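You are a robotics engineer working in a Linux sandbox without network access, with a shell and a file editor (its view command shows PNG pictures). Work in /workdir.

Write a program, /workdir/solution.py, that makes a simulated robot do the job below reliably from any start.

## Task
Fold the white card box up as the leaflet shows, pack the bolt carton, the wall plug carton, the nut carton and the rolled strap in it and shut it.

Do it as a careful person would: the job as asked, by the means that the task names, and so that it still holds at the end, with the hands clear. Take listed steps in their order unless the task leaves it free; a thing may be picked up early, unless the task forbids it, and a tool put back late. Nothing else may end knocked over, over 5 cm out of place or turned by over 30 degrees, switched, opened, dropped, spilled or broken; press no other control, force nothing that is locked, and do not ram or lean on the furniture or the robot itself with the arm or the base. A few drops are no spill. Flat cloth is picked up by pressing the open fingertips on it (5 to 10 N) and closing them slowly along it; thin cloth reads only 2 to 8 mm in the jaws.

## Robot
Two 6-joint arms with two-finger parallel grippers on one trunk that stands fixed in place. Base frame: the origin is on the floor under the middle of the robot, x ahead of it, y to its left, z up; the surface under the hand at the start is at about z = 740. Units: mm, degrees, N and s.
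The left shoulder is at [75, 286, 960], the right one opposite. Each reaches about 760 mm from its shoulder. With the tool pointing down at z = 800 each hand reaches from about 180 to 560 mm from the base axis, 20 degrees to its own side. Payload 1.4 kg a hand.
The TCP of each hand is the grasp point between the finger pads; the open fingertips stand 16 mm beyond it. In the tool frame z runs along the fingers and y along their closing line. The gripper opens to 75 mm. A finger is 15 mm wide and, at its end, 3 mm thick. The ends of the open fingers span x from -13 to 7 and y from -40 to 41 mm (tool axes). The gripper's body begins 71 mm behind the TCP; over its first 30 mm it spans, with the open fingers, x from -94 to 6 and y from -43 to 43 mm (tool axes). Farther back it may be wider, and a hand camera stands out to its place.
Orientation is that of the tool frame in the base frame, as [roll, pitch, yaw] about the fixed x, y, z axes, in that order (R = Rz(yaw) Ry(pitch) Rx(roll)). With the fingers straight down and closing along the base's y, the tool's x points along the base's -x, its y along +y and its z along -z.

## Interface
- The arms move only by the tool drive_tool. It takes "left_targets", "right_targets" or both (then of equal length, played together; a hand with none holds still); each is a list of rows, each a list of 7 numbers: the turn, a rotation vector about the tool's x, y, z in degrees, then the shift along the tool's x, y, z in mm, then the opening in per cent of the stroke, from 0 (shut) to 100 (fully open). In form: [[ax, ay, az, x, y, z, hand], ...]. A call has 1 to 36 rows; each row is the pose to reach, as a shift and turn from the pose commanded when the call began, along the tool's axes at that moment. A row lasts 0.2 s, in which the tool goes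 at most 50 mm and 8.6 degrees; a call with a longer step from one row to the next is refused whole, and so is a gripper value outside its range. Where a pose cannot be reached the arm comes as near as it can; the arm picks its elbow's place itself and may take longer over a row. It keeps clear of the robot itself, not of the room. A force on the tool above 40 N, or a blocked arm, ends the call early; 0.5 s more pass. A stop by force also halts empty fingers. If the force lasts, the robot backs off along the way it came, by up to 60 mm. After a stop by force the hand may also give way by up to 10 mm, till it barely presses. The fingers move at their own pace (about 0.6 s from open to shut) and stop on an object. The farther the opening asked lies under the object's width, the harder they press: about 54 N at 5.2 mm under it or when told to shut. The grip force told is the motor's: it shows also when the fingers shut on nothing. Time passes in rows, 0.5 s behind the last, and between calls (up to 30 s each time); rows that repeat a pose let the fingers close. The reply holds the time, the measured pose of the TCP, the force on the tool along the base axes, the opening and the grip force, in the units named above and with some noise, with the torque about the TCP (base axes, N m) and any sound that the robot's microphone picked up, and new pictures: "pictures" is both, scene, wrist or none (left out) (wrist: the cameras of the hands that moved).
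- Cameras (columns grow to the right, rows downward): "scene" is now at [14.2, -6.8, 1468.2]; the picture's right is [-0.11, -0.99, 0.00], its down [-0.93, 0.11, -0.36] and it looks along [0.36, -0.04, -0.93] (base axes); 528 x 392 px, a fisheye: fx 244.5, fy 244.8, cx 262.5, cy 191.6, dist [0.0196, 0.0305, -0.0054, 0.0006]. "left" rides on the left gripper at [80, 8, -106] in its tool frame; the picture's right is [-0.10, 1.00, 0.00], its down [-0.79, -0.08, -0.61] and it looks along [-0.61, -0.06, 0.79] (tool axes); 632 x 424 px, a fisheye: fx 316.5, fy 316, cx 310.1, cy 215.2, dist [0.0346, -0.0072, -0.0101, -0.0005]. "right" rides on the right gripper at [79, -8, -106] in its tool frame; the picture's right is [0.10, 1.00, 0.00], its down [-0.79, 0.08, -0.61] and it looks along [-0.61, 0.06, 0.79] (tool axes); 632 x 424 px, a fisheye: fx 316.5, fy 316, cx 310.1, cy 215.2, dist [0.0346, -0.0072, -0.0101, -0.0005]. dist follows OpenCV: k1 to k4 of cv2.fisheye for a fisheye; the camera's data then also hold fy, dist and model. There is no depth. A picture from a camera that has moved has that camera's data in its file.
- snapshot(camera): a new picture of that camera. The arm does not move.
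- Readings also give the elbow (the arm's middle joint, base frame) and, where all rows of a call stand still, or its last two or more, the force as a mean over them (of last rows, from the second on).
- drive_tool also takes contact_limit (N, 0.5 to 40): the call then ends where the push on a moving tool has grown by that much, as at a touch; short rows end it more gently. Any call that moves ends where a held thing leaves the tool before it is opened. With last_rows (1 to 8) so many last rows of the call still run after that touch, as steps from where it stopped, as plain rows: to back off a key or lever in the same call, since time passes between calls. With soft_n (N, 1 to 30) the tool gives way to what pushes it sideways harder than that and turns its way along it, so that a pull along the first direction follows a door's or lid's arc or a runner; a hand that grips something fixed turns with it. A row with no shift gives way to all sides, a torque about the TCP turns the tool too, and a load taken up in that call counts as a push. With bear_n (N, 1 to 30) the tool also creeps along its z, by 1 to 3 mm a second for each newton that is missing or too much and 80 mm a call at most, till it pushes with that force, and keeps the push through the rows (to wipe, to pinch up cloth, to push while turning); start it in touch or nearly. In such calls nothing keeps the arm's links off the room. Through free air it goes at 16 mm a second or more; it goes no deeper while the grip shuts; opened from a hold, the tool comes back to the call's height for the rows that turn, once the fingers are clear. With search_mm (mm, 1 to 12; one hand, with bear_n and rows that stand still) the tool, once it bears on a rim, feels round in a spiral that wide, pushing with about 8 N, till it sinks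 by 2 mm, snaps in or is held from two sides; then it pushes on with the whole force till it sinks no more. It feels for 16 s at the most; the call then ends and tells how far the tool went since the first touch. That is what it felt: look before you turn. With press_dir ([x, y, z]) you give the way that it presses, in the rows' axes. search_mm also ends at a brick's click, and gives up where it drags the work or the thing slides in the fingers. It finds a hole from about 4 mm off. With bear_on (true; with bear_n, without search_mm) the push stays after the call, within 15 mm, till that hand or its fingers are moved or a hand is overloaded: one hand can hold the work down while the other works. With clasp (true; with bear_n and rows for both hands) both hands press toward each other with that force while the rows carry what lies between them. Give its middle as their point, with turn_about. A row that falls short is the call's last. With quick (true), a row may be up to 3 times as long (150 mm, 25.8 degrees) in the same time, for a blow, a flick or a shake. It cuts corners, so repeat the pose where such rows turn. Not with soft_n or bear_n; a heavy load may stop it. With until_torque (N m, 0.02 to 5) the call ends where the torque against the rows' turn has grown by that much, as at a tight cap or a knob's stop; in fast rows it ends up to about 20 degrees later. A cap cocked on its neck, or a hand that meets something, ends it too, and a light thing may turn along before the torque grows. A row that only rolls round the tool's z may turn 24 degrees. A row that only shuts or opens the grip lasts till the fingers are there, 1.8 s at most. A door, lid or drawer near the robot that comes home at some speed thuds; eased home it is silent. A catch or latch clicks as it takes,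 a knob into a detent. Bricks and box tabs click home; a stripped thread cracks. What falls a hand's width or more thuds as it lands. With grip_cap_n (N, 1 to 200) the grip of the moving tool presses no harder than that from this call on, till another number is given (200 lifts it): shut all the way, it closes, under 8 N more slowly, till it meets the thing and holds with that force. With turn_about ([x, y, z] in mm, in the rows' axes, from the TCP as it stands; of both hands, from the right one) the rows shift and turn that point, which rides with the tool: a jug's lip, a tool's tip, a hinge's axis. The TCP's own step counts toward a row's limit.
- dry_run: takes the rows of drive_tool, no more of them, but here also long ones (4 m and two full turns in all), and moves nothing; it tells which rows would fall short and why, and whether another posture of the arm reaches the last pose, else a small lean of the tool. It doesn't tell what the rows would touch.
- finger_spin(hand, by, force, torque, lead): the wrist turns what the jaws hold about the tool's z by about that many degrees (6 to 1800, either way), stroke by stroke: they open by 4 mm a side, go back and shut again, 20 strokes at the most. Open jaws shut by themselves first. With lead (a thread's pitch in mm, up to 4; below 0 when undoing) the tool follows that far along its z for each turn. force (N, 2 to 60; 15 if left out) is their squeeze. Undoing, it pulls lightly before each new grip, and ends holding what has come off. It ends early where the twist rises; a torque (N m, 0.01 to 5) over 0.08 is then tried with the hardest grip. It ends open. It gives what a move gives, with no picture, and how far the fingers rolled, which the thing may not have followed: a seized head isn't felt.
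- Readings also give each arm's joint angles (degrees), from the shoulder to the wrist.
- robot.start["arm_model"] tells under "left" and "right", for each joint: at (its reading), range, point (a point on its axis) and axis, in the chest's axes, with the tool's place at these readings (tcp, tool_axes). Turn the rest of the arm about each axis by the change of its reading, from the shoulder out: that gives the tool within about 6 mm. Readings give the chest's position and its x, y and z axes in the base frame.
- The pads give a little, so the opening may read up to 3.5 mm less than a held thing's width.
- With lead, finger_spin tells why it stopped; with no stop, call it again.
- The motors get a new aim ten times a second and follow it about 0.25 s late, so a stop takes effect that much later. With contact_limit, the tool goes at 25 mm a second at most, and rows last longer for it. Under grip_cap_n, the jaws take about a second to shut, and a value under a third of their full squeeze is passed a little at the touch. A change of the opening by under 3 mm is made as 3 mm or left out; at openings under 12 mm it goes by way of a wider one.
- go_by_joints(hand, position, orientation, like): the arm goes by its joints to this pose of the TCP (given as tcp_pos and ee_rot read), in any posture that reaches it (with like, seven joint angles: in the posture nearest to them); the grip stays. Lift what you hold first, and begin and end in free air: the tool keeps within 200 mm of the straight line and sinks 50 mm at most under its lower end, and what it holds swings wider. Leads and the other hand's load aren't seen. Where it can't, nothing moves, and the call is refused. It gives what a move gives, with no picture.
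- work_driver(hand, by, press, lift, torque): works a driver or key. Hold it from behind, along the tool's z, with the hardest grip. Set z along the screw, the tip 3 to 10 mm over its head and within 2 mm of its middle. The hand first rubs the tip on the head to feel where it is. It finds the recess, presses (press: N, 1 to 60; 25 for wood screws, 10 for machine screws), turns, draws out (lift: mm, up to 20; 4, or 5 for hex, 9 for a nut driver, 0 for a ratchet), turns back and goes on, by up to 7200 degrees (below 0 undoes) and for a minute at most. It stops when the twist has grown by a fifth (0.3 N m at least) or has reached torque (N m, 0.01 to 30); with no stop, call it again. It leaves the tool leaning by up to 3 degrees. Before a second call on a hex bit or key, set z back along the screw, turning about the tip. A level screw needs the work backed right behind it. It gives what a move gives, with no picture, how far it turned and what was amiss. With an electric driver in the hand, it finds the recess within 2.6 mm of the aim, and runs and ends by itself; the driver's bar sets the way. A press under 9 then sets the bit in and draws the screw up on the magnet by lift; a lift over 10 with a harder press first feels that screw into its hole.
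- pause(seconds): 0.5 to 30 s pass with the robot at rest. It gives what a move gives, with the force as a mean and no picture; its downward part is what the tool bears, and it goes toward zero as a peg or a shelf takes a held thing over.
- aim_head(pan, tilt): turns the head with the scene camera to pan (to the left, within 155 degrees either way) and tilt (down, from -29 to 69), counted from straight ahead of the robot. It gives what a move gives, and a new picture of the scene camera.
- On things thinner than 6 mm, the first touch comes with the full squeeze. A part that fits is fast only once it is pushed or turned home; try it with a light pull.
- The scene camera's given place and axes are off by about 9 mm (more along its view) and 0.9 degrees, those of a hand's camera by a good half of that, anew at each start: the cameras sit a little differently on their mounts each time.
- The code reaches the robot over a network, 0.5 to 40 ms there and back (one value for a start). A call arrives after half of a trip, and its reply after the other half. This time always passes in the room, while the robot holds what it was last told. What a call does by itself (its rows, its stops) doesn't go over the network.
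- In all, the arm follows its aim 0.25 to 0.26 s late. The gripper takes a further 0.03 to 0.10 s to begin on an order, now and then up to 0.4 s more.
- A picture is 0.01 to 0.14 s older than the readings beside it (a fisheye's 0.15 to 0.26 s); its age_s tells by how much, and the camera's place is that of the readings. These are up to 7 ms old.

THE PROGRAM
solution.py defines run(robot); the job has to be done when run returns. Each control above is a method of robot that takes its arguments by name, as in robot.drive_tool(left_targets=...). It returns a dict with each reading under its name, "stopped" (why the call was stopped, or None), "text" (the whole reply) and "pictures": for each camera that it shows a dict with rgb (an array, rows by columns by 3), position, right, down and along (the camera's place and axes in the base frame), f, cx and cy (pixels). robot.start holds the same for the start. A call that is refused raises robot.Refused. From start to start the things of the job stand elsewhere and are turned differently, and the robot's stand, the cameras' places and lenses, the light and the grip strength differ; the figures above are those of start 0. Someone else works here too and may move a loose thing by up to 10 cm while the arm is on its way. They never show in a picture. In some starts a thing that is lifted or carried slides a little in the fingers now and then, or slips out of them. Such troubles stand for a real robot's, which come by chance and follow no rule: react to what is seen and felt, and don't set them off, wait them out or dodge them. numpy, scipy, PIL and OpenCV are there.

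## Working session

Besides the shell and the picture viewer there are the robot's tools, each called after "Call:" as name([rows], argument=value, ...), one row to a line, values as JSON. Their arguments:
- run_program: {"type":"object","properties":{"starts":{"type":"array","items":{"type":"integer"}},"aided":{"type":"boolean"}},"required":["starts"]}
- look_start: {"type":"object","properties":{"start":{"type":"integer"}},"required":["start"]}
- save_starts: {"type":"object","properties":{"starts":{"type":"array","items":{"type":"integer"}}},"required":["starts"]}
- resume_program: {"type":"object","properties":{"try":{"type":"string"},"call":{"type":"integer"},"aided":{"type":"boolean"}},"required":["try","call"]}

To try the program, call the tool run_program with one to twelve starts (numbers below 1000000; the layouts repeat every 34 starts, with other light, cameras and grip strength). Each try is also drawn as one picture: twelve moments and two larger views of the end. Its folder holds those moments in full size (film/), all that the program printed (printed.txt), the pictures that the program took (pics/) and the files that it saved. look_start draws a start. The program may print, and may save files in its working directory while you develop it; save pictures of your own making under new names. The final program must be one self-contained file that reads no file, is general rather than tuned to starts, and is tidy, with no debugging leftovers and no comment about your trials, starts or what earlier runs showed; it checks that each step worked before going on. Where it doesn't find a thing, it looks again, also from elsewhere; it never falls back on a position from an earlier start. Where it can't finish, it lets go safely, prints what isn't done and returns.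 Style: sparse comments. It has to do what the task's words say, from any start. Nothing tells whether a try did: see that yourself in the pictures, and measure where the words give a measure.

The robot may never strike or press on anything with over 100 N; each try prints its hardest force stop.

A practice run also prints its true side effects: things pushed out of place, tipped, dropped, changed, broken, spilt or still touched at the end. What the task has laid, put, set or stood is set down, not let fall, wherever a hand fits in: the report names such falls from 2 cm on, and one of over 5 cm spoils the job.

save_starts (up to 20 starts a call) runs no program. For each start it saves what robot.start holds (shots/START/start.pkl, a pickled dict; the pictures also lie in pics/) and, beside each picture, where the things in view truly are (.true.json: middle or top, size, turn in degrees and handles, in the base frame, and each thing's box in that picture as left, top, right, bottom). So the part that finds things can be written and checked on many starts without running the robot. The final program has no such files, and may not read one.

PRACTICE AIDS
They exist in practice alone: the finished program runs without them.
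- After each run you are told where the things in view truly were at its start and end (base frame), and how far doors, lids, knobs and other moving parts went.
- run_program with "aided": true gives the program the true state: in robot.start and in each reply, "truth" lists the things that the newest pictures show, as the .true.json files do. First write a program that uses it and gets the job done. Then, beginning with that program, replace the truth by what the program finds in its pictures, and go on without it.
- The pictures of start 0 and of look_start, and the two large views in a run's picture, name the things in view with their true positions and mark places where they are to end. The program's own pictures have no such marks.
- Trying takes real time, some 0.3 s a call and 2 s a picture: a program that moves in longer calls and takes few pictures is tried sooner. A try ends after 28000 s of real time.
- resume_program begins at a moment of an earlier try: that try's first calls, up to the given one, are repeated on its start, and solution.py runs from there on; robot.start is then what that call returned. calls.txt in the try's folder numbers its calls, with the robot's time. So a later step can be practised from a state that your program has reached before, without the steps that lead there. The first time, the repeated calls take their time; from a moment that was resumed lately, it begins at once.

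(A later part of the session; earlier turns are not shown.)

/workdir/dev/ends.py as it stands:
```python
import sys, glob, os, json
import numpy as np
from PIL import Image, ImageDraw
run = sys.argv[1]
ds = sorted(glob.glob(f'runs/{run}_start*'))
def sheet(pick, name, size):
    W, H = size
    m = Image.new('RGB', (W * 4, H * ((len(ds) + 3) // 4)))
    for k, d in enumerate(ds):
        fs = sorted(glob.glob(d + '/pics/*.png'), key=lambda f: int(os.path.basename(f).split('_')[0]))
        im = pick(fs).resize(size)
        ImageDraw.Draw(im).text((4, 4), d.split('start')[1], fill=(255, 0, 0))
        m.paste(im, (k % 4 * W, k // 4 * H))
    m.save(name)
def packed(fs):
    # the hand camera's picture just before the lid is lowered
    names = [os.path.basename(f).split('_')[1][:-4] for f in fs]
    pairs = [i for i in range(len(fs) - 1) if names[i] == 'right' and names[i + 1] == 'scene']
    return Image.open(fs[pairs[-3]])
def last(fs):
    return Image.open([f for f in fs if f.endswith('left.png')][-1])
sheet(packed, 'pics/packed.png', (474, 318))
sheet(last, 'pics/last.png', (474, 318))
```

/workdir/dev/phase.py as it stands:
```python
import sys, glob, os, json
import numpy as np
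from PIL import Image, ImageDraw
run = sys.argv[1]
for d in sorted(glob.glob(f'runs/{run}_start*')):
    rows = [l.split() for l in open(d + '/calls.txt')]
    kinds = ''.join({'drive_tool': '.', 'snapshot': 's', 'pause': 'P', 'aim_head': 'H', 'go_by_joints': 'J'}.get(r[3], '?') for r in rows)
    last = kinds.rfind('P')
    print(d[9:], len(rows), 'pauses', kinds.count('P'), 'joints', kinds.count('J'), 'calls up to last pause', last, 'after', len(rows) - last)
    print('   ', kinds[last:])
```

Call:
run_program(starts=[710805,354591,789591,334265,26841,376637,683965,572584,387864,898343,169591,4020])

```text
start 710805: the program ran to its end; ended at 886 s after 418 calls; force stops 0; side effects: none; picture: runs/133_start710805/film.png
truly, at the start (base frame, mm): white card box middle [439.0, 238.0, 741.0], turned 1.0 degrees; bolt carton middle [625.0, -117.0, 763.0], turned -106.0 degrees; white card box inside top [439.0, 240.0, 743.0], turned 1.0 degrees; wall plug carton middle [550.0, -117.0, 763.0], turned -106.0 degrees; nut carton middle [494.0, -49.0, 763.0], turned -106.0 degrees; rolled strap middle [415.0, -104.0, 763.0], turned -106.0 degrees; white card box left side middle [311.0, 236.0, 741.0], turned to -0.0 degrees (shut 90.0, open 0.0); white card box front wall middle [441.0, 135.0, 741.0], turned to -0.0 degrees (shut 90.0, open 0.0); white card box left front ear middle [313.0, 133.0, 741.0], turned to -0.0 degrees (shut 90.0, open 0.0); white card box wall top middle [442.0, 105.0, 741.0], turned to -0.0 degrees (shut 90.0, open 0.0); wax tin lid middle [420.0, -410.0, 746.0], turned -90.0 degrees; white card box inner wall middle [442.0, 75.0, 741.0], turned to -0.0 degrees (shut 90.0, open 0.0); wax pad middle [380.0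, -338.0, 750.0], turned -90.0 degrees; white card box back wall middle [438.0, 341.0, 741.0], turned to -0.0 degrees (shut 90.0, open 0.0); white card box left back ear middle [310.0, 338.0, 741.0], turned to 0.0 degrees (shut 90.0, open 0.0); white card box right side middle [568.0, 240.0, 741.0], turned to 0.0 degrees (shut 90.0, open 0.0)
truly, at the end (base frame, mm): wax tin lid middle [420.0, -410.0, 746.0], turned -90.0 degrees; wax pad middle [380.0, -338.0, 750.0], turned -90.0 degrees; white card box back wall middle [411.0, 239.0, 768.0], turned to 88.2 degrees (shut 90.0, open 0.0); wax tin middle [420.0, -265.0, 761.0], turned -90.0 degrees; white card box left lid wing middle [318.0, 159.0, 773.0], turned to 88.0 degrees (shut 90.0, open 0.0); white card box lid middle [416.0, 169.0, 794.0], turned to 92.5 degrees (shut 90.0, open 0.0); white card box left side middle [315.0, 155.0, 768.0], turned to 89.4 degrees (shut 90.0, open 0.0); duster middle [620.0, -346.0, 762.0], its own corners [[696.0, -424.0, 741.0], [727.0, -312.0, 743.0], [573.0, -288.0, 741.0], [548.0, -479.0, 741.0]], 28% lying open; white card box right side middle [518.0, 169.0, 768.0], turned to 89.4 degrees (shut 90.0, open 0.0)
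truly, parts that move: white card box left side turns from 90 (shut) to 0 (open) degrees: -0 at the start, -0 to 137.1 on the way, 89.4 at the end; white card box front wall turns from 90 (shut) to 0 (open) degrees: -0 at the start, -3.1 to 90.5 on the way, 89.5 at the end; white card box left front ear turns from 90 (shut) to 0 (open) degrees: -0 at the start, -5 to 151.7 on the way, 89.6 at the end; white card box wall top turns from 90 (shut) to 0 (open) degrees: -0 at the start, -0.1 to 96.3 on the way, 84.7 at the end; white card box inner wall turns from 90 (shut) to 0 (open) degrees: -0 at the start, -0.9 to 109.3 on the way, 94.5 at the end; white card box back wall turns from 90 (shut) to 0 (open) degrees: -0 at the start, -1.2 to 90.5 on the way, 88.2 at the end; white card box left back ear turns from 90 (shut) to 0 (open) degrees: 0 at the start, -5 to 152.2 on the way, 90.3 at the end; white card box right side turns from 90 (shut) to 0 (open) degrees: 0 at the start, 0 to 141.1 on the way, 89.4 at the end

start 354591: the program ran to its end; ended at 876 s after 408 calls; force stops 0; side effects: none; picture: runs/133_start354591/film.png
truly, at the start (base frame, mm): white card box middle [474.0, 98.0, 741.0], turned 15.0 degrees; bolt carton middle [614.0, -214.0, 763.0], turned -92.0 degrees; white card box inside top [473.0, 99.0, 743.0], turned 15.0 degrees; wall plug carton middle [540.0, -232.0, 763.0], turned -92.0 degrees; nut carton middle [470.0, -179.0, 763.0], turned -92.0 degrees; rolled strap middle [406.0, -252.0, 763.0], turned -92.0 degrees; white card box left side middle [350.0, 64.0, 741.0], turned to 0.0 degrees (shut 90.0, open 0.0); wax tin lid middle [420.0, -510.0, 746.0], turned -90.0 degrees; white card box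 left back ear middle [323.0, 163.0, 741.0], turned to 0.0 degrees (shut 90.0, open 0.0); white card box left front ear middle [378.0, -35.0, 741.0], turned to -0.0 degrees (shut 90.0, open 0.0); wax pad middle [380.0, -438.0, 750.0], turned -90.0 degrees; white card box left lid wing middle [307.0, 264.0, 741.0], turned to 0.0 degrees (shut 90.0, open 0.0); wax tin middle [420.0, -365.0, 761.0], turned -90.0 degrees; white card box back wall middle [447.0, 197.0, 741.0], turned to -0.0 degrees (shut 90.0, open 0.0); white card box front wall middle [501.0, -2.0, 741.0], turned to -0.0 degrees (shut 90.0, open 0.0); white card box wall top middle [509.0, -31.0, 741.0], turned to -0.0 degrees (shut 90.0, open 0.0)
truly, at the end (base frame, mm): wax pad middle [380.0, -438.0, 750.0], turned -90.0 degrees; wax tin lid middle [420.0, -510.0, 746.0], turned -90.0 degrees; wax tin middle [420.0, -365.0, 761.0], turned -90.0 degrees; white card box back wall middle [404.0, 248.0, 768.0], turned to 88.3 degrees (shut 90.0, open 0.0); duster middle [620.0, -446.0, 762.0], its own corners [[696.0, -524.0, 741.0], [727.0, -412.0, 743.0], [573.0, -388.0, 741.0], [548.0, -579.0, 741.0]], 28% lying open; white card box left lid wing middle [312.0, 166.0, 773.0], turned to 88.0 degrees (shut 90.0, open 0.0); white card box lid middle [410.0, 177.0, 793.0], turned to 92.5 degrees (shut 90.0, open 0.0); white card box left side middle [309.0, 162.0, 768.0], turned to 89.4 degrees (shut 90.0, open 0.0); fittings board middle [509.0, -211.0, 746.0], turned -92.0 degrees; white card box right side middle [512.0, 179.0, 768.0], turned to 89.4 degrees (shut 90.0, open 0.0)
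truly, parts that move: white card box left side turns from 90 (shut) to 0 (open) degrees: 0 at the start, 0 to 138.8 on the way, 89.4 at the end; white card box left back ear turns from 90 (shut) to 0 (open) degrees: 0 at the start, -8.5 to 151.9 on the way, 89.7 at the end; white card box left front ear turns from 90 (shut) to 0 (open) degrees: -0 at the start, -8.5 to 151.6 on the way, 89.6 at the end; white card box left lid wing turns from 90 (shut) to 0 (open) degrees: 0 at the start, 0 to 144.7 on the way, 88 at the end; white card box back wall turns from 90 (shut) to 0 (open) degrees: -0 at the start, -1.4 to 90.5 on the way, 88.3 at the end; white card box front wall turns from 90 (shut) to 0 (open) degrees: -0 at the start, -3.2 to 90.5 on the way, 89.5 at the end; white card box wall top turns from 90 (shut) to 0 (open) degrees: -0 at the start, -0.2 to 97.1 on the way, 86.8 at the end; white card box lid flap turns from 90 (shut) to 0 (open) degrees: 0 at the start, -12.9 to 111.2 on the way, 87.4 at the end

start 789591: the program ran to its end; ended at 804 s after 377 calls; force stops 0; side effects: none; picture: runs/133_start789591/film.png
truly, at the start (base frame, mm): white card box middle [438.0, 267.0, 741.0], turned 6.0 degrees; bolt carton middle [363.0, -94.0, 763.0], turned 102.0 degrees; white card box inside top [438.0, 269.0, 743.0], turned 6.0 degrees; wall plug carton middle [430.0, -59.0, 763.0], turned 102.0 degrees; nut carton middle [511.0, -93.0, 763.0], turned 102.0 degrees; rolled strap middle [555.0, -7.0, 763.0], turned 102.0 degrees; wax tin lid middle [370.0, -410.0, 746.0], turned -90.0 degrees; white card box left side middle [311.0, 253.0, 741.0], turned to 0.0 degrees (shut 90.0, open 0.0); wax pad middle [330.0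, -338.0, 750.0], turned -90.0 degrees; white card box left front ear middle [322.0, 151.0, 741.0], turned to -0.0 degrees (shut 90.0, open 0.0); white card box front wall middle [450.0, 164.0, 741.0], turned to -0.0 degrees (shut 90.0, open 0.0); white card box wall top middle [453.0, 135.0, 741.0], turned to -0.0 degrees (shut 90.0, open 0.0); white card box inner wall middle [456.0, 105.0, 741.0], turned to -0.0 degrees (shut 90.0, open 0.0); white card box left back ear middle [300.0, 355.0, 741.0], turned to 0.0 degrees (shut 90.0, open 0.0); white card box back wall middle [427.0, 370.0, 741.0], turned to -0.0 degrees (shut 90.0, open 0.0); wax tin middle [370.0, -265.0, 761.0], turned -90.0 degrees
truly, at the end (base frame, mm): wax tin lid middle [370.0, -410.0, 746.0], turned -90.0 degrees; wax pad middle [330.0, -338.0, 750.0], turned -90.0 degrees; wax tin middle [370.0, -265.0, 761.0], turned -90.0 degrees; white card box back wall middle [386.0, 261.0, 768.0], turned to 88.7 degrees (shut 90.0, open 0.0); duster middle [570.0, -346.0, 762.0], its own corners [[646.0, -424.0, 741.0], [677.0, -312.0, 743.0], [523.0, -288.0, 741.0], [498.0, -479.0, 741.0]], 28% lying open; white card box lid middle [395.0, 190.0, 792.0], turned to 93.6 degrees (shut 90.0, open 0.0); white card box left lid wing middle [298.0, 176.0, 771.0], turned to 88.0 degrees (shut 90.0, open 0.0); white card box left side middle [294.0, 172.0, 768.0], turned to 89.6 degrees (shut 90.0, open 0.0); white card box right side middle [496.0, 197.0, 768.0], turned to 89.6 degrees (shut 90.0, open 0.0)
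truly, parts that move: white card box left side turns from 90 (shut) to 0 (open) degrees: 0 at the start, 0 to 138.4 on the way, 89.6 at the end; white card box left front ear turns from 90 (shut) to 0 (open) degrees: -0 at the start, -7.8 to 151.7 on the way, 89.6 at the end; white card box front wall turns from 90 (shut) to 0 (open) degrees: -0 at the start, -3 to 90.5 on the way, 89.5 at the end; white card box wall top turns from 90 (shut) to 0 (open) degrees: -0 at the start, -0.2 to 97.1 on the way, 87 at the end; white card box inner wall turns from 90 (shut) to 0 (open) degrees: -0 at the start, -0 to 110.2 on the way, 92.2 at the end; white card box left back ear turns from 90 (shut) to 0 (open) degrees: 0 at the start, -7.8 to 151.4 on the way, 90.6 at the end; white card box back wall turns from 90 (shut) to 0 (open) degrees: -0 at the start, -1.3 to 90.5 on the way, 88.7 at the end; white card box left lid wing turns from 90 (shut) to 0 (open) degrees: 0 at the start, -2.6 to 144.9 on the way, 88 at the end

start 334265: the program ran to its end; ended at 888 s after 404 calls; force stops 0; side effects: none; picture: runs/133_start334265/film.png
truly, at the start (base frame, mm): white card box middle [474.0, 171.0, 741.0], turned 0.0 degrees; bolt carton middle [597.0, -144.0, 763.0], turned -74.0 degrees; white card box inside top [474.0, 173.0, 743.0], turned 0.0 degrees; wall plug carton middle [533.0, -184.0, 763.0], turned -74.0 degrees; nut carton middle [450.0, -156.0, 763.0], turned -74.0 degrees; rolled strap middle [412.0, -245.0, 763.0], turned -74.0 degrees; white card box left front ear middle [346.0, 68.0, 741.0], turned to -0.0 degrees (shut 90.0, open 0.0); white card box left side middle [346.0, 171.0, 741.0], turned to 0.0 degrees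 (shut 90.0, open 0.0); fittings board middle [497.0, -173.0, 746.0], turned -74.0 degrees; white card box front wall middle [474.0, 68.0, 741.0], turned to -0.0 degrees (shut 90.0, open 0.0); white card box left back ear middle [345.0, 273.0, 741.0], turned to 0.0 degrees (shut 90.0, open 0.0); white card box wall top middle [474.0, 38.0, 741.0], turned to -0.0 degrees (shut 90.0, open 0.0); white card box inner wall middle [475.0, 9.0, 741.0], turned to -0.0 degrees (shut 90.0, open 0.0); wax tin middle [420.0, -365.0, 761.0], turned -90.0 degrees; white card box back wall middle [473.0, 274.0, 741.0], turned to -0.0 degrees (shut 90.0, open 0.0); wax pad middle [380.0, -438.0, 750.0], turned -90.0 degrees
truly, at the end (base frame, mm): wax pad middle [380.0, -438.0, 750.0], turned -90.0 degrees; wax tin lid middle [420.0, -510.0, 746.0], turned -90.0 degrees; wax tin middle [420.0, -365.0, 761.0], turned -90.0 degrees; white card box back wall middle [393.0, 254.0, 768.0], turned to 89.2 degrees (shut 90.0, open 0.0); duster middle [620.0, -446.0, 762.0], its own corners [[696.0, -524.0, 741.0], [727.0, -412.0, 743.0], [573.0, -388.0, 741.0], [548.0, -579.0, 741.0]], 28% lying open; white card box left lid wing middle [303.0, 170.0, 773.0], turned to 88.0 degrees (shut 90.0, open 0.0); white card box lid middle [400.0, 183.0, 793.0], turned to 91.7 degrees (shut 90.0, open 0.0); white card box left side middle [299.0, 167.0, 768.0], turned to 89.4 degrees (shut 90.0, open 0.0); white card box right side middle [502.0, 188.0, 768.0], turned to 89.3 degrees (shut 90.0, open 0.0); fittings board middle [497.0, -173.0, 746.0], turned -74.0 degrees
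truly, parts that move: white card box left front ear turns from 90 (shut) to 0 (open) degrees: -0 at the start, -3.4 to 151.2 on the way, 89.6 at the end; white card box left side turns from 90 (shut) to 0 (open) degrees: 0 at the start, 0 to 136.2 on the way, 89.4 at the end; white card box front wall turns from 90 (shut) to 0 (open) degrees: -0 at the start, -3.7 to 90.5 on the way, 89.5 at the end; white card box left back ear turns from 90 (shut) to 0 (open) degrees: 0 at the start, -3.4 to 152.7 on the way, 91.1 at the end; white card box wall top turns from 90 (shut) to 0 (open) degrees: -0 at the start, -0.2 to 97.1 on the way, 85.9 at the end; white card box inner wall turns from 90 (shut) to 0 (open) degrees: -0 at the start, -0 to 109.2 on the way, 93.3 at the end; white card box back wall turns from 90 (shut) to 0 (open) degrees: -0 at the start, -1.4 to 90.5 on the way, 89.2 at the end; white card box left lid wing turns from 90 (shut) to 0 (open) degrees: 0 at the start, 0 to 143.8 on the way, 88 at the end

start 26841: the program ran to its end; ended at 850 s after 401 calls; force stops 0; side effects: none; picture: runs/133_start26841/film.png
truly, at the start (base frame, mm): white card box middle [404.0, 123.0, 741.0], turned -14.0 degrees; bolt carton middle [548.0, -298.0, 763.0], turned 172.0 degrees; white card box inside top [404.0, 125.0, 743.0], turned -14.0 degrees; wall plug carton middle [538.0, -222.0, 763.0], turned 172.0 degrees; nut carton middle [597.0, -158.0, 763.0], turned 172.0 degrees; rolled strap middle [531.0, -87.0, 763.0], turned 172.0 degrees; white card box left front ear middle [255.0, 54.0, 741.0], turned to -0.0 degrees (shut 90.0, open 0.0); white card box left side middle [280.0, 154.0, 741.0], turned to -0.0 degrees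 (shut 90.0, open 0.0); white card box front wall middle [379.0, 23.0, 741.0], turned to -0.0 degrees (shut 90.0, open 0.0); white card box wall top middle [372.0, -6.0, 741.0], turned to -0.0 degrees (shut 90.0, open 0.0); white card box inner wall middle [365.0, -35.0, 741.0], turned to -0.0 degrees (shut 90.0, open 0.0); wax tin middle [370.0, -365.0, 761.0], turned -90.0 degrees; white card box left back ear middle [304.0, 253.0, 741.0], turned to 0.0 degrees (shut 90.0, open 0.0); fittings board middle [562.0, -193.0, 746.0], turned 172.0 degrees; white card box back wall middle [429.0, 223.0, 741.0], turned to -0.0 degrees (shut 90.0, open 0.0); wax pad middle [330.0, -438.0, 750.0], turned -90.0 degrees
truly, at the end (base frame, mm): wax tin lid middle [370.0, -510.0, 746.0], turned -90.0 degrees; wax pad middle [330.0, -438.0, 750.0], turned -90.0 degrees; wax tin middle [370.0, -365.0, 761.0], turned -90.0 degrees; white card box back wall middle [413.0, 238.0, 768.0], turned to 88.5 degrees (shut 90.0, open 0.0); duster middle [570.0, -446.0, 762.0], its own corners [[646.0, -524.0, 741.0], [677.0, -412.0, 743.0], [523.0, -388.0, 741.0], [498.0, -579.0, 741.0]], 28% lying open; white card box left lid wing middle [321.0, 159.0, 772.0], turned to 88.0 degrees (shut 90.0, open 0.0); white card box lid middle [418.0, 168.0, 792.0], turned to 93.4 degrees (shut 90.0, open 0.0); white card box left side middle [317.0, 155.0, 768.0], turned to 89.5 degrees (shut 90.0, open 0.0); white card box right side middle [520.0, 168.0, 768.0], turned to 89.5 degrees (shut 90.0, open 0.0)
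truly, parts that move: white card box left front ear turns from 90 (shut) to 0 (open) degrees: -0 at the start, -2.2 to 151.4 on the way, 89.6 at the end; white card box left side turns from 90 (shut) to 0 (open) degrees: -0 at the start, -0 to 135.5 on the way, 89.5 at the end; white card box front wall turns from 90 (shut) to 0 (open) degrees: -0 at the start, -4.7 to 90.5 on the way, 89.5 at the end; white card box wall top turns from 90 (shut) to 0 (open) degrees: -0 at the start, -0.1 to 96 on the way, 84.7 at the end; white card box inner wall turns from 90 (shut) to 0 (open) degrees: -0 at the start, -1.2 to 109.3 on the way, 94.5 at the end; white card box left back ear turns from 90 (shut) to 0 (open) degrees: 0 at the start, -2.2 to 151.3 on the way, 90.4 at the end; white card box back wall turns from 90 (shut) to 0 (open) degrees: -0 at the start, -1.5 to 90.5 on the way, 88.5 at the end; white card box left lid wing turns from 90 (shut) to 0 (open) degrees: 0 at the start, -0.1 to 144.9 on the way, 88 at the end

start 376637: the program ran to its end; ended at 919 s after 433 calls; force stops 0; side effects: none; picture: runs/133_start376637/film.png
truly, at the start (base frame, mm): white card box middle [483.0, 52.0, 741.0], turned -6.0 degrees; bolt carton middle [651.0, -266.0, 763.0], turned -99.0 degrees; white card box inside top [483.0, 53.0, 743.0], turned -6.0 degrees; wall plug carton middle [575.0, -275.0, 763.0], turned -99.0 degrees; nut carton middle [512.0, -215.0, 763.0], turned -99.0 degrees; rolled strap middle [440.0, -280.0, 763.0], turned -99.0 degrees; wax tin middle [420.0, -415.0, 761.0], turned -90.0 degrees; white card box left front ear middle [345.0, -37.0, 741.0], turned to -0.0 degrees (shut 90.0, open 0.0); white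 card box left side middle [356.0, 65.0, 741.0], turned to 0.0 degrees (shut 90.0, open 0.0); wax pad middle [380.0, -488.0, 750.0], turned -90.0 degrees; white card box left back ear middle [367.0, 167.0, 741.0], turned to 0.0 degrees (shut 90.0, open 0.0); wax tin lid middle [420.0, -560.0, 746.0], turned -90.0 degrees; white card box front wall middle [472.0, -51.0, 741.0], turned to -0.0 degrees (shut 90.0, open 0.0); fittings board middle [547.0, -250.0, 746.0], turned -99.0 degrees; white card box wall top middle [469.0, -81.0, 741.0], turned to -0.0 degrees (shut 90.0, open 0.0); white card box inner wall middle [465.0, -110.0, 741.0], turned to -0.0 degrees (shut 90.0, open 0.0)
truly, at the end (base frame, mm): wax pad middle [380.0, -488.0, 750.0], turned -90.0 degrees; wax tin lid middle [420.0, -560.0, 746.0], turned -90.0 degrees; wax tin middle [420.0, -415.0, 761.0], turned -90.0 degrees; white card box back wall middle [406.0, 239.0, 768.0], turned to 88.0 degrees (shut 90.0, open 0.0); duster middle [620.0, -496.0, 762.0], its own corners [[696.0, -574.0, 741.0], [727.0, -462.0, 743.0], [573.0, -438.0, 741.0], [548.0, -629.0, 741.0]], 28% lying open; white card box left lid wing middle [314.0, 158.0, 773.0], turned to 88.0 degrees (shut 90.0, open 0.0); white card box lid middle [411.0, 168.0, 793.0], turned to 92.9 degrees (shut 90.0, open 0.0); white card box left side middle [310.0, 154.0, 768.0], turned to 89.4 degrees (shut 90.0, open 0.0); fittings board middle [547.0, -250.0, 746.0], turned -99.0 degrees; white card box right side middle [513.0, 169.0, 768.0], turned to 89.4 degrees (shut 90.0, open 0.0)
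truly, parts that move: white card box left front ear turns from 90 (shut) to 0 (open) degrees: -0 at the start, -7.2 to 151.3 on the way, 89.6 at the end; white card box left side turns from 90 (shut) to 0 (open) degrees: 0 at the start, 0 to 138.1 on the way, 89.4 at the end; white card box left back ear turns from 90 (shut) to 0 (open) degrees: 0 at the start, -7.2 to 152.6 on the way, 89.9 at the end; white card box front wall turns from 90 (shut) to 0 (open) degrees: -0 at the start, -3.6 to 90.5 on the way, 89.5 at the end; white card box wall top turns from 90 (shut) to 0 (open) degrees: -0 at the start, -0.3 to 94.8 on the way, 85 at the end; white card box inner wall turns from 90 (shut) to 0 (open) degrees: -0 at the start, -0 to 109.7 on the way, 94.2 at the end; white card box left lid wing turns from 90 (shut) to 0 (open) degrees: 0 at the start, 0 to 144.3 on the way, 88 at the end; white card box lid flap turns from 90 (shut) to 0 (open) degrees: 0 at the start, -12.6 to 112.7 on the way, 87 at the end

start 683965: the program ran to its end; ended at 983 s after 477 calls; force stops 2, the hardest at 44 N; side effects: none; picture: runs/133_start683965/film.png
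truly, at the start (base frame, mm): white card box middle [335.0, 207.0, 741.0], turned -1.0 degrees; bolt carton middle [433.0, -134.0, 763.0], turned 95.0 degrees; white card box inside top [335.0, 209.0, 743.0], turned -1.0 degrees; wall plug carton middle [504.0, -108.0, 763.0], turned 95.0 degrees; nut carton middle [580.0, -152.0, 763.0], turned 95.0 degrees; rolled strap middle [635.0, -72.0, 763.0], turned 95.0 degrees; wax tin lid middle [320.0, -460.0, 746.0], turned -90.0 degrees; wax pad middle [280.0, -388.0, 750.0], turned -90.0 degrees; white card box front wall middle [333.0, 104.0, 741.0], turned to -0.0 degrees (shut 90.0, open 0.0); white card box wall top middle [333.0, 74.0, 741.0], turned to -0.0 degrees (shut 90.0, open 0.0); white card box left front ear middle [205.0, 107.0, 741.0], turned to -0.0 degrees (shut 90.0, open 0.0); wax tin middle [320.0, -315.0, 761.0], turned -90.0 degrees; white card box left side middle [207.0, 209.0, 741.0], turned to -0.0 degrees (shut 90.0, open 0.0); white card box inner wall middle [332.0, 45.0, 741.0], turned to -0.0 degrees (shut 90.0, open 0.0); white card box back wall middle [336.0, 310.0, 741.0], turned to -0.0 degrees (shut 90.0, open 0.0); white card box right front ear middle [461.0, 103.0, 741.0], turned to -0.0 degrees (shut 90.0, open 0.0)
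truly, at the end (base frame, mm): wax tin lid middle [320.0, -460.0, 746.0], turned -90.0 degrees; wax pad middle [280.0, -388.0, 750.0], turned -90.0 degrees; wax tin middle [320.0, -315.0, 761.0], turned -90.0 degrees; duster middle [520.0, -396.0, 762.0], its own corners [[596.0, -474.0, 741.0], [627.0, -362.0, 743.0], [473.0, -338.0, 741.0], [448.0, -529.0, 741.0]], 28% lying open; white card box back wall middle [402.0, 240.0, 768.0], turned to 88.2 degrees (shut 90.0, open 0.0); white card box left lid wing middle [311.0, 159.0, 773.0], turned to 88.0 degrees (shut 90.0, open 0.0); white card box lid middle [408.0, 170.0, 793.0], turned to 92.8 degrees (shut 90.0, open 0.0); white card box left side middle [307.0, 155.0, 768.0], turned to 89.4 degrees (shut 90.0, open 0.0); white card box right side middle [510.0, 172.0, 768.0], turned to 89.4 degrees (shut 90.0, open 0.0)
truly, parts that move: white card box front wall turns from 90 (shut) to 0 (open) degrees: -0 at the start, -4.3 to 90.5 on the way, 89.5 at the end; white card box wall top turns from 90 (shut) to 0 (open) degrees: -0 at the start, -0.2 to 93.2 on the way, 86.4 at the end; white card box left front ear turns from 90 (shut) to 0 (open) degrees: -0 at the start, -10.7 to 151.3 on the way, 89.6 at the end; white card box left side turns from 90 (shut) to 0 (open) degrees: -0 at the start, -0 to 139.8 on the way, 89.4 at the end; white card box inner wall turns from 90 (shut) to 0 (open) degrees: -0 at the start, -1.6 to 109.3 on the way, 92.8 at the end; white card box back wall turns from 90 (shut) to 0 (open) degrees: -0 at the start, -1.4 to 90.5 on the way, 88.2 at the end; white card box right front ear turns from 90 (shut) to 0 (open) degrees: -0 at the start, -12.5 to 152.1 on the way, 89.6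 at the end; white card box lid flap turns from 90 (shut) to 0 (open) degrees: 0 at the start, -13 to 103.7 on the way, 87.1 at the end

start 572584: the program ran to its end; ended at 894 s after 427 calls; force stops 0; side effects: none; picture: runs/133_start572584/film.png
truly, at the start (base frame, mm): white card box middle [392.0, 106.0, 741.0], turned 4.0 degrees; bolt carton middle [538.0, -228.0, 763.0], turned -98.0 degrees; white card box inside top [392.0, 108.0, 743.0], turned 4.0 degrees; wall plug carton middle [463.0, -238.0, 763.0], turned -98.0 degrees; nut carton middle [398.0, -179.0, 763.0], turned -98.0 degrees; rolled strap middle [327.0, -245.0, 763.0], turned -98.0 degrees; white card box left side middle [264.0, 97.0, 741.0], turned to 0.0 degrees (shut 90.0, open 0.0); white card box left front ear middle [271.0, -5.0, 741.0], turned to -0.0 degrees (shut 90.0, open 0.0); white card box front wall middle [398.0, 3.0, 741.0], turned to -0.0 degrees (shut 90.0, open 0.0); wax pad middle [280.0, -488.0, 750.0], turned -90.0 degrees; white card box left back ear middle [257.0, 200.0, 741.0], turned to 0.0 degrees (shut 90.0, open 0.0); white card box wall top middle [400.0, -27.0, 741.0], turned to -0.0 degrees (shut 90.0, open 0.0); wax tin lid middle [320.0, -560.0, 746.0], turned -90.0 degrees; wax tin middle [320.0, -415.0, 761.0], turned -90.0 degrees; white card box inner wall middle [402.0, -56.0, 741.0], turned to -0.0 degrees (shut 90.0, open 0.0); white card box back wall middle [385.0, 209.0, 741.0], turned to -0.0 degrees (shut 90.0, open 0.0)
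truly, at the end (base frame, mm): wax pad middle [280.0, -488.0, 750.0], turned -90.0 degrees; wax tin lid middle [320.0, -560.0, 746.0], turned -90.0 degrees; wax tin middle [320.0, -415.0, 761.0], turned -90.0 degrees; duster middle [520.0, -496.0, 762.0], its own corners [[596.0, -574.0, 741.0], [627.0, -462.0, 743.0], [473.0, -438.0, 741.0], [448.0, -629.0, 741.0]], 28% lying open; white card box back wall middle [400.0, 245.0, 768.0], turned to 89.2 degrees (shut 90.0, open 0.0); fittings board middle [434.0, -214.0, 746.0], turned -98.0 degrees; white card box left lid wing middle [311.0, 161.0, 773.0], turned to 88.0 degrees (shut 90.0, open 0.0); white card box lid middle [407.0, 174.0, 793.0], turned to 92.1 degrees (shut 90.0, open 0.0); white card box left side middle [307.0, 158.0, 768.0], turned to 89.4 degrees (shut 90.0, open 0.0); white card box right side middle [509.0, 180.0, 768.0], turned to 89.4 degrees (shut 90.0, open 0.0)
truly, parts that move: white card box left side turns from 90 (shut) to 0 (open) degrees: 0 at the start, 0 to 139.3 on the way, 89.4 at the end; white card box left front ear turns from 90 (shut) to 0 (open) degrees: -0 at the start, -9.6 to 151.7 on the way, 89.6 at the end; white card box front wall turns from 90 (shut) to 0 (open) degrees: -0 at the start, -3.4 to 90.5 on the way, 89.5 at the end; white card box left back ear turns from 90 (shut) to 0 (open) degrees: 0 at the start, -9.6 to 152 on the way, 90.6 at the end; white card box wall top turns from 90 (shut) to 0 (open) degrees: -0 at the start, -0.2 to 93 on the way, 83.5 at the end; white card box inner wall turns from 90 (shut) to 0 (open) degrees: -0 at the start, -0 to 109.6 on the way, 95.7 at the end; white card box back wall turns from 90 (shut) to 0 (open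) degrees: -0 at the start, -1.4 to 90.5 on the way, 89.2 at the end; white card box lid flap turns from 90 (shut) to 0 (open) degrees: 0 at the start, -11.8 to 110 on the way, 87.9 at the end

start 387864: the program ran to its end; ended at 876 s after 411 calls; force stops 0; side effects: none; picture: runs/133_start387864/film.png
truly, at the start (base frame, mm): white card box middle [474.0, 213.0, 741.0], turned 7.0 degrees; bolt carton middle [617.0, -54.0, 763.0], turned -76.0 degrees; white card box inside top [474.0, 214.0, 743.0], turned 7.0 degrees; wall plug carton middle [551.0, -90.0, 763.0], turned -76.0 degrees; nut carton middle [470.0, -59.0, 763.0], turned -76.0 degrees; rolled strap middle [428.0, -147.0, 763.0], turned -76.0 degrees; white card box left side middle [347.0, 197.0, 741.0], turned to 0.0 degrees (shut 90.0, open 0.0); white card box left front ear middle [360.0, 95.0, 741.0], turned to -0.0 degrees (shut 90.0, open 0.0); white card box left back ear middle [334.0, 299.0, 741.0], turned to 0.0 degrees (shut 90.0, open 0.0); white card box front wall middle [487.0, 110.0, 741.0], turned to -0.0 degrees (shut 90.0, open 0.0); white card box wall top middle [491.0, 80.0, 741.0], turned to -0.0 degrees (shut 90.0, open 0.0); white card box back wall middle [461.0, 315.0, 741.0], turned to -0.0 degrees (shut 90.0, open 0.0); white card box inner wall middle [494.0, 51.0, 741.0], turned to -0.0 degrees (shut 90.0, open 0.0); wax tin middle [420.0, -265.0, 761.0], turned -90.0 degrees; white card box left lid wing middle [332.0, 401.0, 741.0], turned to 0.0 degrees (shut 90.0, open 0.0); fittings board middle [516.0, -79.0, 746.0], turned -76.0 degrees
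truly, at the end (base frame, mm): wax tin lid middle [420.0, -410.0, 746.0], turned -90.0 degrees; wax pad middle [380.0, -338.0, 750.0], turned -90.0 degrees; wax tin middle [420.0, -265.0, 761.0], turned -90.0 degrees; white card box back wall middle [397.0, 248.0, 768.0], turned to 87.6 degrees (shut 90.0, open 0.0); white card box left lid wing middle [308.0, 165.0, 774.0], turned to 88.0 degrees (shut 90.0, open 0.0); white card box lid middle [404.0, 178.0, 794.0], turned to 92.9 degrees (shut 90.0, open 0.0); white card box left side middle [304.0, 160.0, 768.0], turned to 89.4 degrees (shut 90.0, open 0.0); duster middle [620.0, -346.0, 762.0], its own corners [[696.0, -424.0, 741.0], [727.0, -312.0, 743.0], [573.0, -288.0, 741.0], [548.0, -479.0, 741.0]], 28% lying open; white card box right side middle [506.0, 182.0, 768.0], turned to 89.4 degrees (shut 90.0, open 0.0)
truly, parts that move: white card box left side turns from 90 (shut) to 0 (open) degrees: 0 at the start, 0 to 140.8 on the way, 89.4 at the end; white card box left front ear turns from 90 (shut) to 0 (open) degrees: -0 at the start, -12.8 to 151.5 on the way, 89.6 at the end; white card box left back ear turns from 90 (shut) to 0 (open) degrees: 0 at the start, -12.8 to 152.1 on the way, 89.6 at the end; white card box front wall turns from 90 (shut) to 0 (open) degrees: -0 at the start, -2.9 to 90.5 on the way, 89.5 at the end; white card box wall top turns from 90 (shut) to 0 (open) degrees: -0 at the start, -0.2 to 97 on the way, 86.5 at the end; white card box back wall turns from 90 (shut) to 0 (open) degrees: -0 at the start, -1.3 to 90.5 on the way, 87.6 at the end; white card box inner wall turns from 90 (shut) to 0 (open) degrees: -0 at the start, -0 to 109.2 on the way, 92.8 at the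 end; white card box left lid wing turns from 90 (shut) to 0 (open) degrees: 0 at the start, 0 to 144.6 on the way, 88 at the end

start 898343: the program ran to its end; ended at 980 s after 481 calls; force stops 0; side effects: none; picture: runs/133_start898343/film.png
truly, at the start (base frame, mm): white card box middle [470.0, 57.0, 741.0], turned 13.0 degrees; bolt carton middle [614.0, -279.0, 763.0], turned -89.0 degrees; white card box inside top [469.0, 59.0, 743.0], turned 13.0 degrees; wall plug carton middle [542.0, -300.0, 763.0], turned -89.0 degrees; nut carton middle [469.0, -252.0, 763.0], turned -89.0 degrees; rolled strap middle [409.0, -328.0, 763.0], turned -89.0 degrees; white card box left side middle [345.0, 29.0, 741.0], turned to 0.0 degrees (shut 90.0, open 0.0); white card box left back ear middle [322.0, 129.0, 741.0], turned to 0.0 degrees (shut 90.0, open 0.0); white card box left front ear middle [367.0, -71.0, 741.0], turned to -0.0 degrees (shut 90.0, open 0.0); fittings board middle [509.0, -281.0, 746.0], turned -89.0 degrees; white card box left lid wing middle [311.0, 231.0, 741.0], turned to 0.0 degrees (shut 90.0, open 0.0); wax tin middle [420.0, -465.0, 761.0], turned -90.0 degrees; white card box back wall middle [447.0, 158.0, 741.0], turned to -0.0 degrees (shut 90.0, open 0.0); white card box front wall middle [492.0, -44.0, 741.0], turned to -0.0 degrees (shut 90.0, open 0.0); white card box wall top middle [499.0, -73.0, 741.0], turned to -0.0 degrees (shut 90.0, open 0.0); white card box inner wall middle [505.0, -101.0, 741.0], turned to -0.0 degrees (shut 90.0, open 0.0)
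truly, at the end (base frame, mm): wax pad middle [380.0, -538.0, 750.0], turned -90.0 degrees; wax tin middle [420.0, -465.0, 761.0], turned -90.0 degrees; wax tin lid middle [420.0, -610.0, 746.0], turned -90.0 degrees; white card box back wall middle [396.0, 263.0, 768.0], turned to 89.2 degrees (shut 90.0, open 0.0); fittings board middle [510.0, -281.0, 746.0], turned -89.0 degrees; duster middle [620.0, -546.0, 762.0], its own corners [[696.0, -624.0, 741.0], [727.0, -512.0, 743.0], [573.0, -488.0, 741.0], [548.0, -679.0, 741.0]], 28% lying open; white card box left lid wing middle [311.0, 175.0, 772.0], turned to 88.0 degrees (shut 90.0, open 0.0); white card box lid middle [407.0, 193.0, 793.0], turned to 92.3 degrees (shut 90.0, open 0.0); white card box left side middle [308.0, 172.0, 768.0], turned to 89.4 degrees (shut 90.0, open 0.0); white card box right side middle [509.0, 203.0, 768.0], turned to 89.4 degrees (shut 90.0, open 0.0)
truly, parts that move: white card box left side turns from 90 (shut) to 0 (open) degrees: 0 at the start, 0 to 139.6 on the way, 89.4 at the end; white card box left back ear turns from 90 (shut) to 0 (open) degrees: 0 at the start, -10.3 to 152 on the way, 90.7 at the end; white card box left front ear turns from 90 (shut) to 0 (open) degrees: -0 at the start, -10.3 to 152 on the way, 89.6 at the end; white card box left lid wing turns from 90 (shut) to 0 (open) degrees: 0 at the start, 0 to 144.7 on the way, 88 at the end; white card box back wall turns from 90 (shut) to 0 (open) degrees: -0 at the start, -1.3 to 90.5 on the way, 89.2 at the end; white card box front wall turns from 90 (shut) to 0 (open) degrees: -0 at the start, -3 to 90.5 on the way, 89.5 at the end; white card box wall top turns from 90 (shut) to 0 (open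) degrees: -0 at the start, -0.1 to 97.2 on the way, 85.6 at the end; white card box inner wall turns from 90 (shut) to 0 (open) degrees: -0 at the start, -0 to 109.3 on the way, 93.6 at the end

start 169591: the program ran to its end; ended at 920 s after 443 calls; force stops 1, the hardest at 40 N; side effects: none; picture: runs/133_start169591/film.png
truly, at the start (base frame, mm): white card box middle [450.0, 274.0, 741.0], turned -16.0 degrees; bolt carton middle [615.0, -112.0, 763.0], turned -99.0 degrees; white card box inside top [451.0, 275.0, 743.0], turned -16.0 degrees; wall plug carton middle [539.0, -121.0, 763.0], turned -99.0 degrees; nut carton middle [476.0, -60.0, 763.0], turned -99.0 degrees; rolled strap middle [404.0, -124.0, 763.0], turned -99.0 degrees; wax tin lid middle [420.0, -410.0, 746.0], turned -90.0 degrees; wax pad middle [380.0, -338.0, 750.0], turned -90.0 degrees; white card box left front ear middle [298.0, 212.0, 741.0], turned to -0.0 degrees (shut 90.0, open 0.0); white card box inner wall middle [404.0, 118.0, 741.0], turned to -0.0 degrees (shut 90.0, open 0.0); white card box wall top middle [412.0, 146.0, 741.0], turned to -0.0 degrees (shut 90.0, open 0.0); white card box front wall middle [421.0, 174.0, 741.0], turned to -0.0 degrees (shut 90.0, open 0.0); wax tin middle [420.0, -265.0, 761.0], turned -90.0 degrees; white card box left side middle [327.0, 310.0, 741.0], turned to -0.0 degrees (shut 90.0, open 0.0); duster middle [620.0, -346.0, 762.0], its own corners [[696.0, -424.0, 741.0], [727.0, -312.0, 743.0], [573.0, -288.0, 741.0], [548.0, -479.0, 741.0]], 28% lying open; white card box right front ear middle [544.0, 139.0, 741.0], turned to -0.0 degrees (shut 90.0, open 0.0)
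truly, at the end (base frame, mm): wax tin lid middle [420.0, -410.0, 746.0], turned -90.0 degrees; wax pad middle [380.0, -338.0, 750.0], turned -90.0 degrees; wax tin middle [420.0, -265.0, 761.0], turned -90.0 degrees; white card box back wall middle [391.0, 259.0, 768.0], turned to 87.9 degrees (shut 90.0, open 0.0); white card box left lid wing middle [302.0, 175.0, 771.0], turned to 88.0 degrees (shut 90.0, open 0.0); white card box lid middle [399.0, 188.0, 792.0], turned to 94.2 degrees (shut 90.0, open 0.0); white card box left side middle [299.0, 170.0, 768.0], turned to 89.6 degrees (shut 90.0, open 0.0); duster middle [620.0, -346.0, 762.0], its own corners [[696.0, -424.0, 741.0], [727.0, -312.0, 743.0], [573.0, -288.0, 741.0], [548.0, -479.0, 741.0]], 28% lying open; white card box right side middle [501.0, 193.0, 768.0], turned to 89.6 degrees (shut 90.0, open 0.0)
truly, parts that move: white card box left front ear turns from 90 (shut) to 0 (open) degrees: -0 at the start, -4.7 to 151.7 on the way, 89.6 at the end; white card box inner wall turns from 90 (shut) to 0 (open) degrees: -0 at the start, -0 to 109.6 on the way, 93.3 at the end; white card box wall top turns from 90 (shut) to 0 (open) degrees: -0 at the start, -0.1 to 96.8 on the way, 85.9 at the end; white card box front wall turns from 90 (shut) to 0 (open) degrees: -0 at the start, -2.9 to 90.5 on the way, 89.5 at the end; white card box left side turns from 90 (shut) to 0 (open) degrees: -0 at the start, -0 to 136.9 on the way, 89.6 at the end; white card box right front ear turns from 90 (shut) to 0 (open) degrees: -0 at the start, -14 to 151.5 on the way, 89.6 at the end; white card box left lid wing turns from 90 (shut) to 0 (open) degrees: 0 at the start, 0 to 144.3 on the way, 88 at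 the end; white card box left back ear turns from 90 (shut) to 0 (open) degrees: 0 at the start, -4.7 to 151.6 on the way, 90 at the end

start 4020: the program ran to its end; ended at 901 s after 436 calls; force stops 1, the hardest at 40 N; side effects: none; picture: runs/133_start4020/film.png
truly, at the start (base frame, mm): white card box middle [430.0, 139.0, 741.0], turned 2.0 degrees; bolt carton middle [522.0, -155.0, 763.0], turned 106.0 degrees; white card box inside top [430.0, 141.0, 743.0], turned 2.0 degrees; wall plug carton middle [586.0, -115.0, 763.0], turned 106.0 degrees; nut carton middle [669.0, -143.0, 763.0], turned 106.0 degrees; rolled strap middle [707.0, -54.0, 763.0], turned 106.0 degrees; white card box left side middle [302.0, 134.0, 741.0], turned to -0.0 degrees (shut 90.0, open 0.0); wax tin lid middle [420.0, -460.0, 746.0], turned -90.0 degrees; white card box left back ear middle [298.0, 236.0, 741.0], turned to 0.0 degrees (shut 90.0, open 0.0); white card box back wall middle [426.0, 242.0, 741.0], turned to -0.0 degrees (shut 90.0, open 0.0); wax pad middle [380.0, -388.0, 750.0], turned -90.0 degrees; white card box left front ear middle [306.0, 31.0, 741.0], turned to -0.0 degrees (shut 90.0, open 0.0); white card box front wall middle [434.0, 36.0, 741.0], turned to -0.0 degrees (shut 90.0, open 0.0); white card box left lid wing middle [305.0, 339.0, 741.0], turned to 0.0 degrees (shut 90.0, open 0.0); white card box wall top middle [436.0, 6.0, 741.0], turned to -0.0 degrees (shut 90.0, open 0.0); white card box lid middle [422.0, 340.0, 741.0], turned to 0.0 degrees (shut 90.0, open 0.0)
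truly, at the end (base frame, mm): wax tin lid middle [420.0, -460.0, 746.0], turned -90.0 degrees; wax pad middle [380.0, -388.0, 750.0], turned -90.0 degrees; wax tin middle [420.0, -315.0, 761.0], turned -90.0 degrees; white card box back wall middle [402.0, 257.0, 768.0], turned to 88.0 degrees (shut 90.0, open 0.0); duster middle [620.0, -396.0, 762.0], its own corners [[696.0, -474.0, 741.0], [727.0, -362.0, 743.0], [573.0, -338.0, 741.0], [548.0, -529.0, 741.0]], 28% lying open; white card box left lid wing middle [313.0, 173.0, 774.0], turned to 88.0 degrees (shut 90.0, open 0.0); white card box lid middle [410.0, 187.0, 794.0], turned to 92.2 degrees (shut 90.0, open 0.0); white card box left side middle [310.0, 169.0, 768.0], turned to 89.3 degrees (shut 90.0, open 0.0); white card box right side middle [512.0, 192.0, 768.0], turned to 89.3 degrees (shut 90.0, open 0.0)
truly, parts that move: white card box left side turns from 90 (shut) to 0 (open) degrees: -0 at the start, -0 to 139.9 on the way, 89.3 at the end; white card box left back ear turns from 90 (shut) to 0 (open) degrees: 0 at the start, -10.8 to 152.1 on the way, 90.1 at the end; white card box back wall turns from 90 (shut) to 0 (open) degrees: -0 at the start, -1.3 to 90.5 on the way, 88 at the end; white card box left front ear turns from 90 (shut) to 0 (open) degrees: -0 at the start, -10.8 to 151.7 on the way, 89.6 at the end; white card box front wall turns from 90 (shut) to 0 (open) degrees: -0 at the start, -4.3 to 90.5 on the way, 89.5 at the end; white card box left lid wing turns from 90 (shut) to 0 (open) degrees: 0 at the start, 0 to 145.3 on the way, 88 at the end; white card box wall top turns from 90 (shut) to 0 (open) degrees: -0 at the start, -0.1 to 97.1 on the way, 85.5 at the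 end; white card box lid turns from 90 (shut) to 0 (open) degrees: 0 at the start, -2.5 to 92.2 on the way, 92.2 at the end
```

```bash
cd /workdir && for d in runs/133_*; do echo "$d printed: $(wc -c < $d/printed.txt)"; done; python3 dev/ends.py 133; python3 dev/phase.py 133 | cut -c1-220 | head -40
```

```text
runs/133_start169591 printed: 0
runs/133_start26841 printed: 0
runs/133_start334265 printed: 0
runs/133_start354591 printed: 0
runs/133_start376637 printed: 0
runs/133_start387864 printed: 0
runs/133_start4020 printed: 0
runs/133_start572584 printed: 0
runs/133_start683965 printed: 0
runs/133_start710805 printed: 0
runs/133_start789591 printed: 0
runs/133_start898343 printed: 0
start169591 443 pauses 26 joints 2 calls up to last pause 323 after 120
    P...ss....ssss.sss.s.....s....s.s.s..s...s....s.s..s...s....s.s.....s..s..s...s....s.s.....ss........ss....ss.....ss.s..
start26841 401 pauses 23 joints 0 calls up to last pause 288 after 113
    P...ss....ssssss.s.s..s..s....s.s..s..s....s.s....s....s.s.....s.s..s..s....s.s.....ss........ss....ss.....ss.s..
start334265 404 pauses 22 joints 0 calls up to last pause 272 after 132
    P...ss....sss.ssss.s....s.s.....s....s.s..s...s....s.s..s...s....s.s.....s.s..s...s....s.s.....ss........ss....ss...s.ss......ss.s..
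start354591 408 pauses 23 joints 2 calls up to last pause 281 after 127
    P...ss....ssss.sss.s....s.s.....s....s.s..s...s....s.s..s...s....s.Js.....s..s..s...s....s.s.....ss...J.....ss....ss.....ss.s..
start376637 433 pauses 24 joints 2 calls up to last pause 305 after 128
    P...ss....sssss.ss.s....s....s.s..s...s....s.s.....s.s..s...s....s.s.....s.s..s...s....s.s.....ss........ss....ss.......Jss.Js..
start387864 411 pauses 22 joints 2 calls up to last pause 278 after 133
    P...ss....sss.ssss.s....s.s.....s....s.s..s...s....s.s.....s.s..s...s....s.s.....s..s..s...s....s.s.....ss........ss....ss.....ss.s..
start4020 436 pauses 22 joints 2 calls up to last pause 289 after 147
    P...ss....sss.ssss.s..s...s....s.s.....s.s..s...s....s.s.....s.s..s...s....s.s..s..s.s.....s.s....s.s....s....s.s.....ss........ss....ss.....ss.s..
start572584 427 pauses 24 joints 4 calls up to last pause 294 after 133
    P...ss....ssss.sss.s....s.s.....s....s.s..s...s....s.s..s...s....s.s..s......s.Js..s..s....s.s.....ss...J.....ss......ss.....Jss.Js..
start683965 477 pauses 25 joints 7 calls up to last pause 327 after 150
    P...ss....sss.ssss.s...s..Js.....s.s.....s.s..s...s....s.s.....s..s..s...s....s.s.....s.s....s....s.s..s...s....s.s.....ss...J.....ss....ss.....ss.s..
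start710805 418 pauses 23 joints 0 calls up to last pause 287 after 131
    P...ss....ssss.sss.s....s....s.s..s..s....s.s..s...s....s.s.....s.s..s...s....s.s..s..s.s..s..s.s.....ss........ss....ss.....ss.s..
start789591 377 pauses 21 joints 2 calls up to last pause 269 after 108
    P...ss....sss.ssss.s..s...s....s.s..s...s....s.s..s...s....s.s....s....s.s.....ss........ss....ss.....ss.s..
start898343 481 pauses 23 joints 5 calls up to last pause 302 after 179
    P...ss....ssss.sss.s....s.s.....s....s.s....s....s.s..s......s.Js..s.....s.Js..s...s....s.s..s...s....s.s.....s.s..s...s....s.s..s..s....s.s.....ss...J.....ss......ss.....Jss.Js..
```

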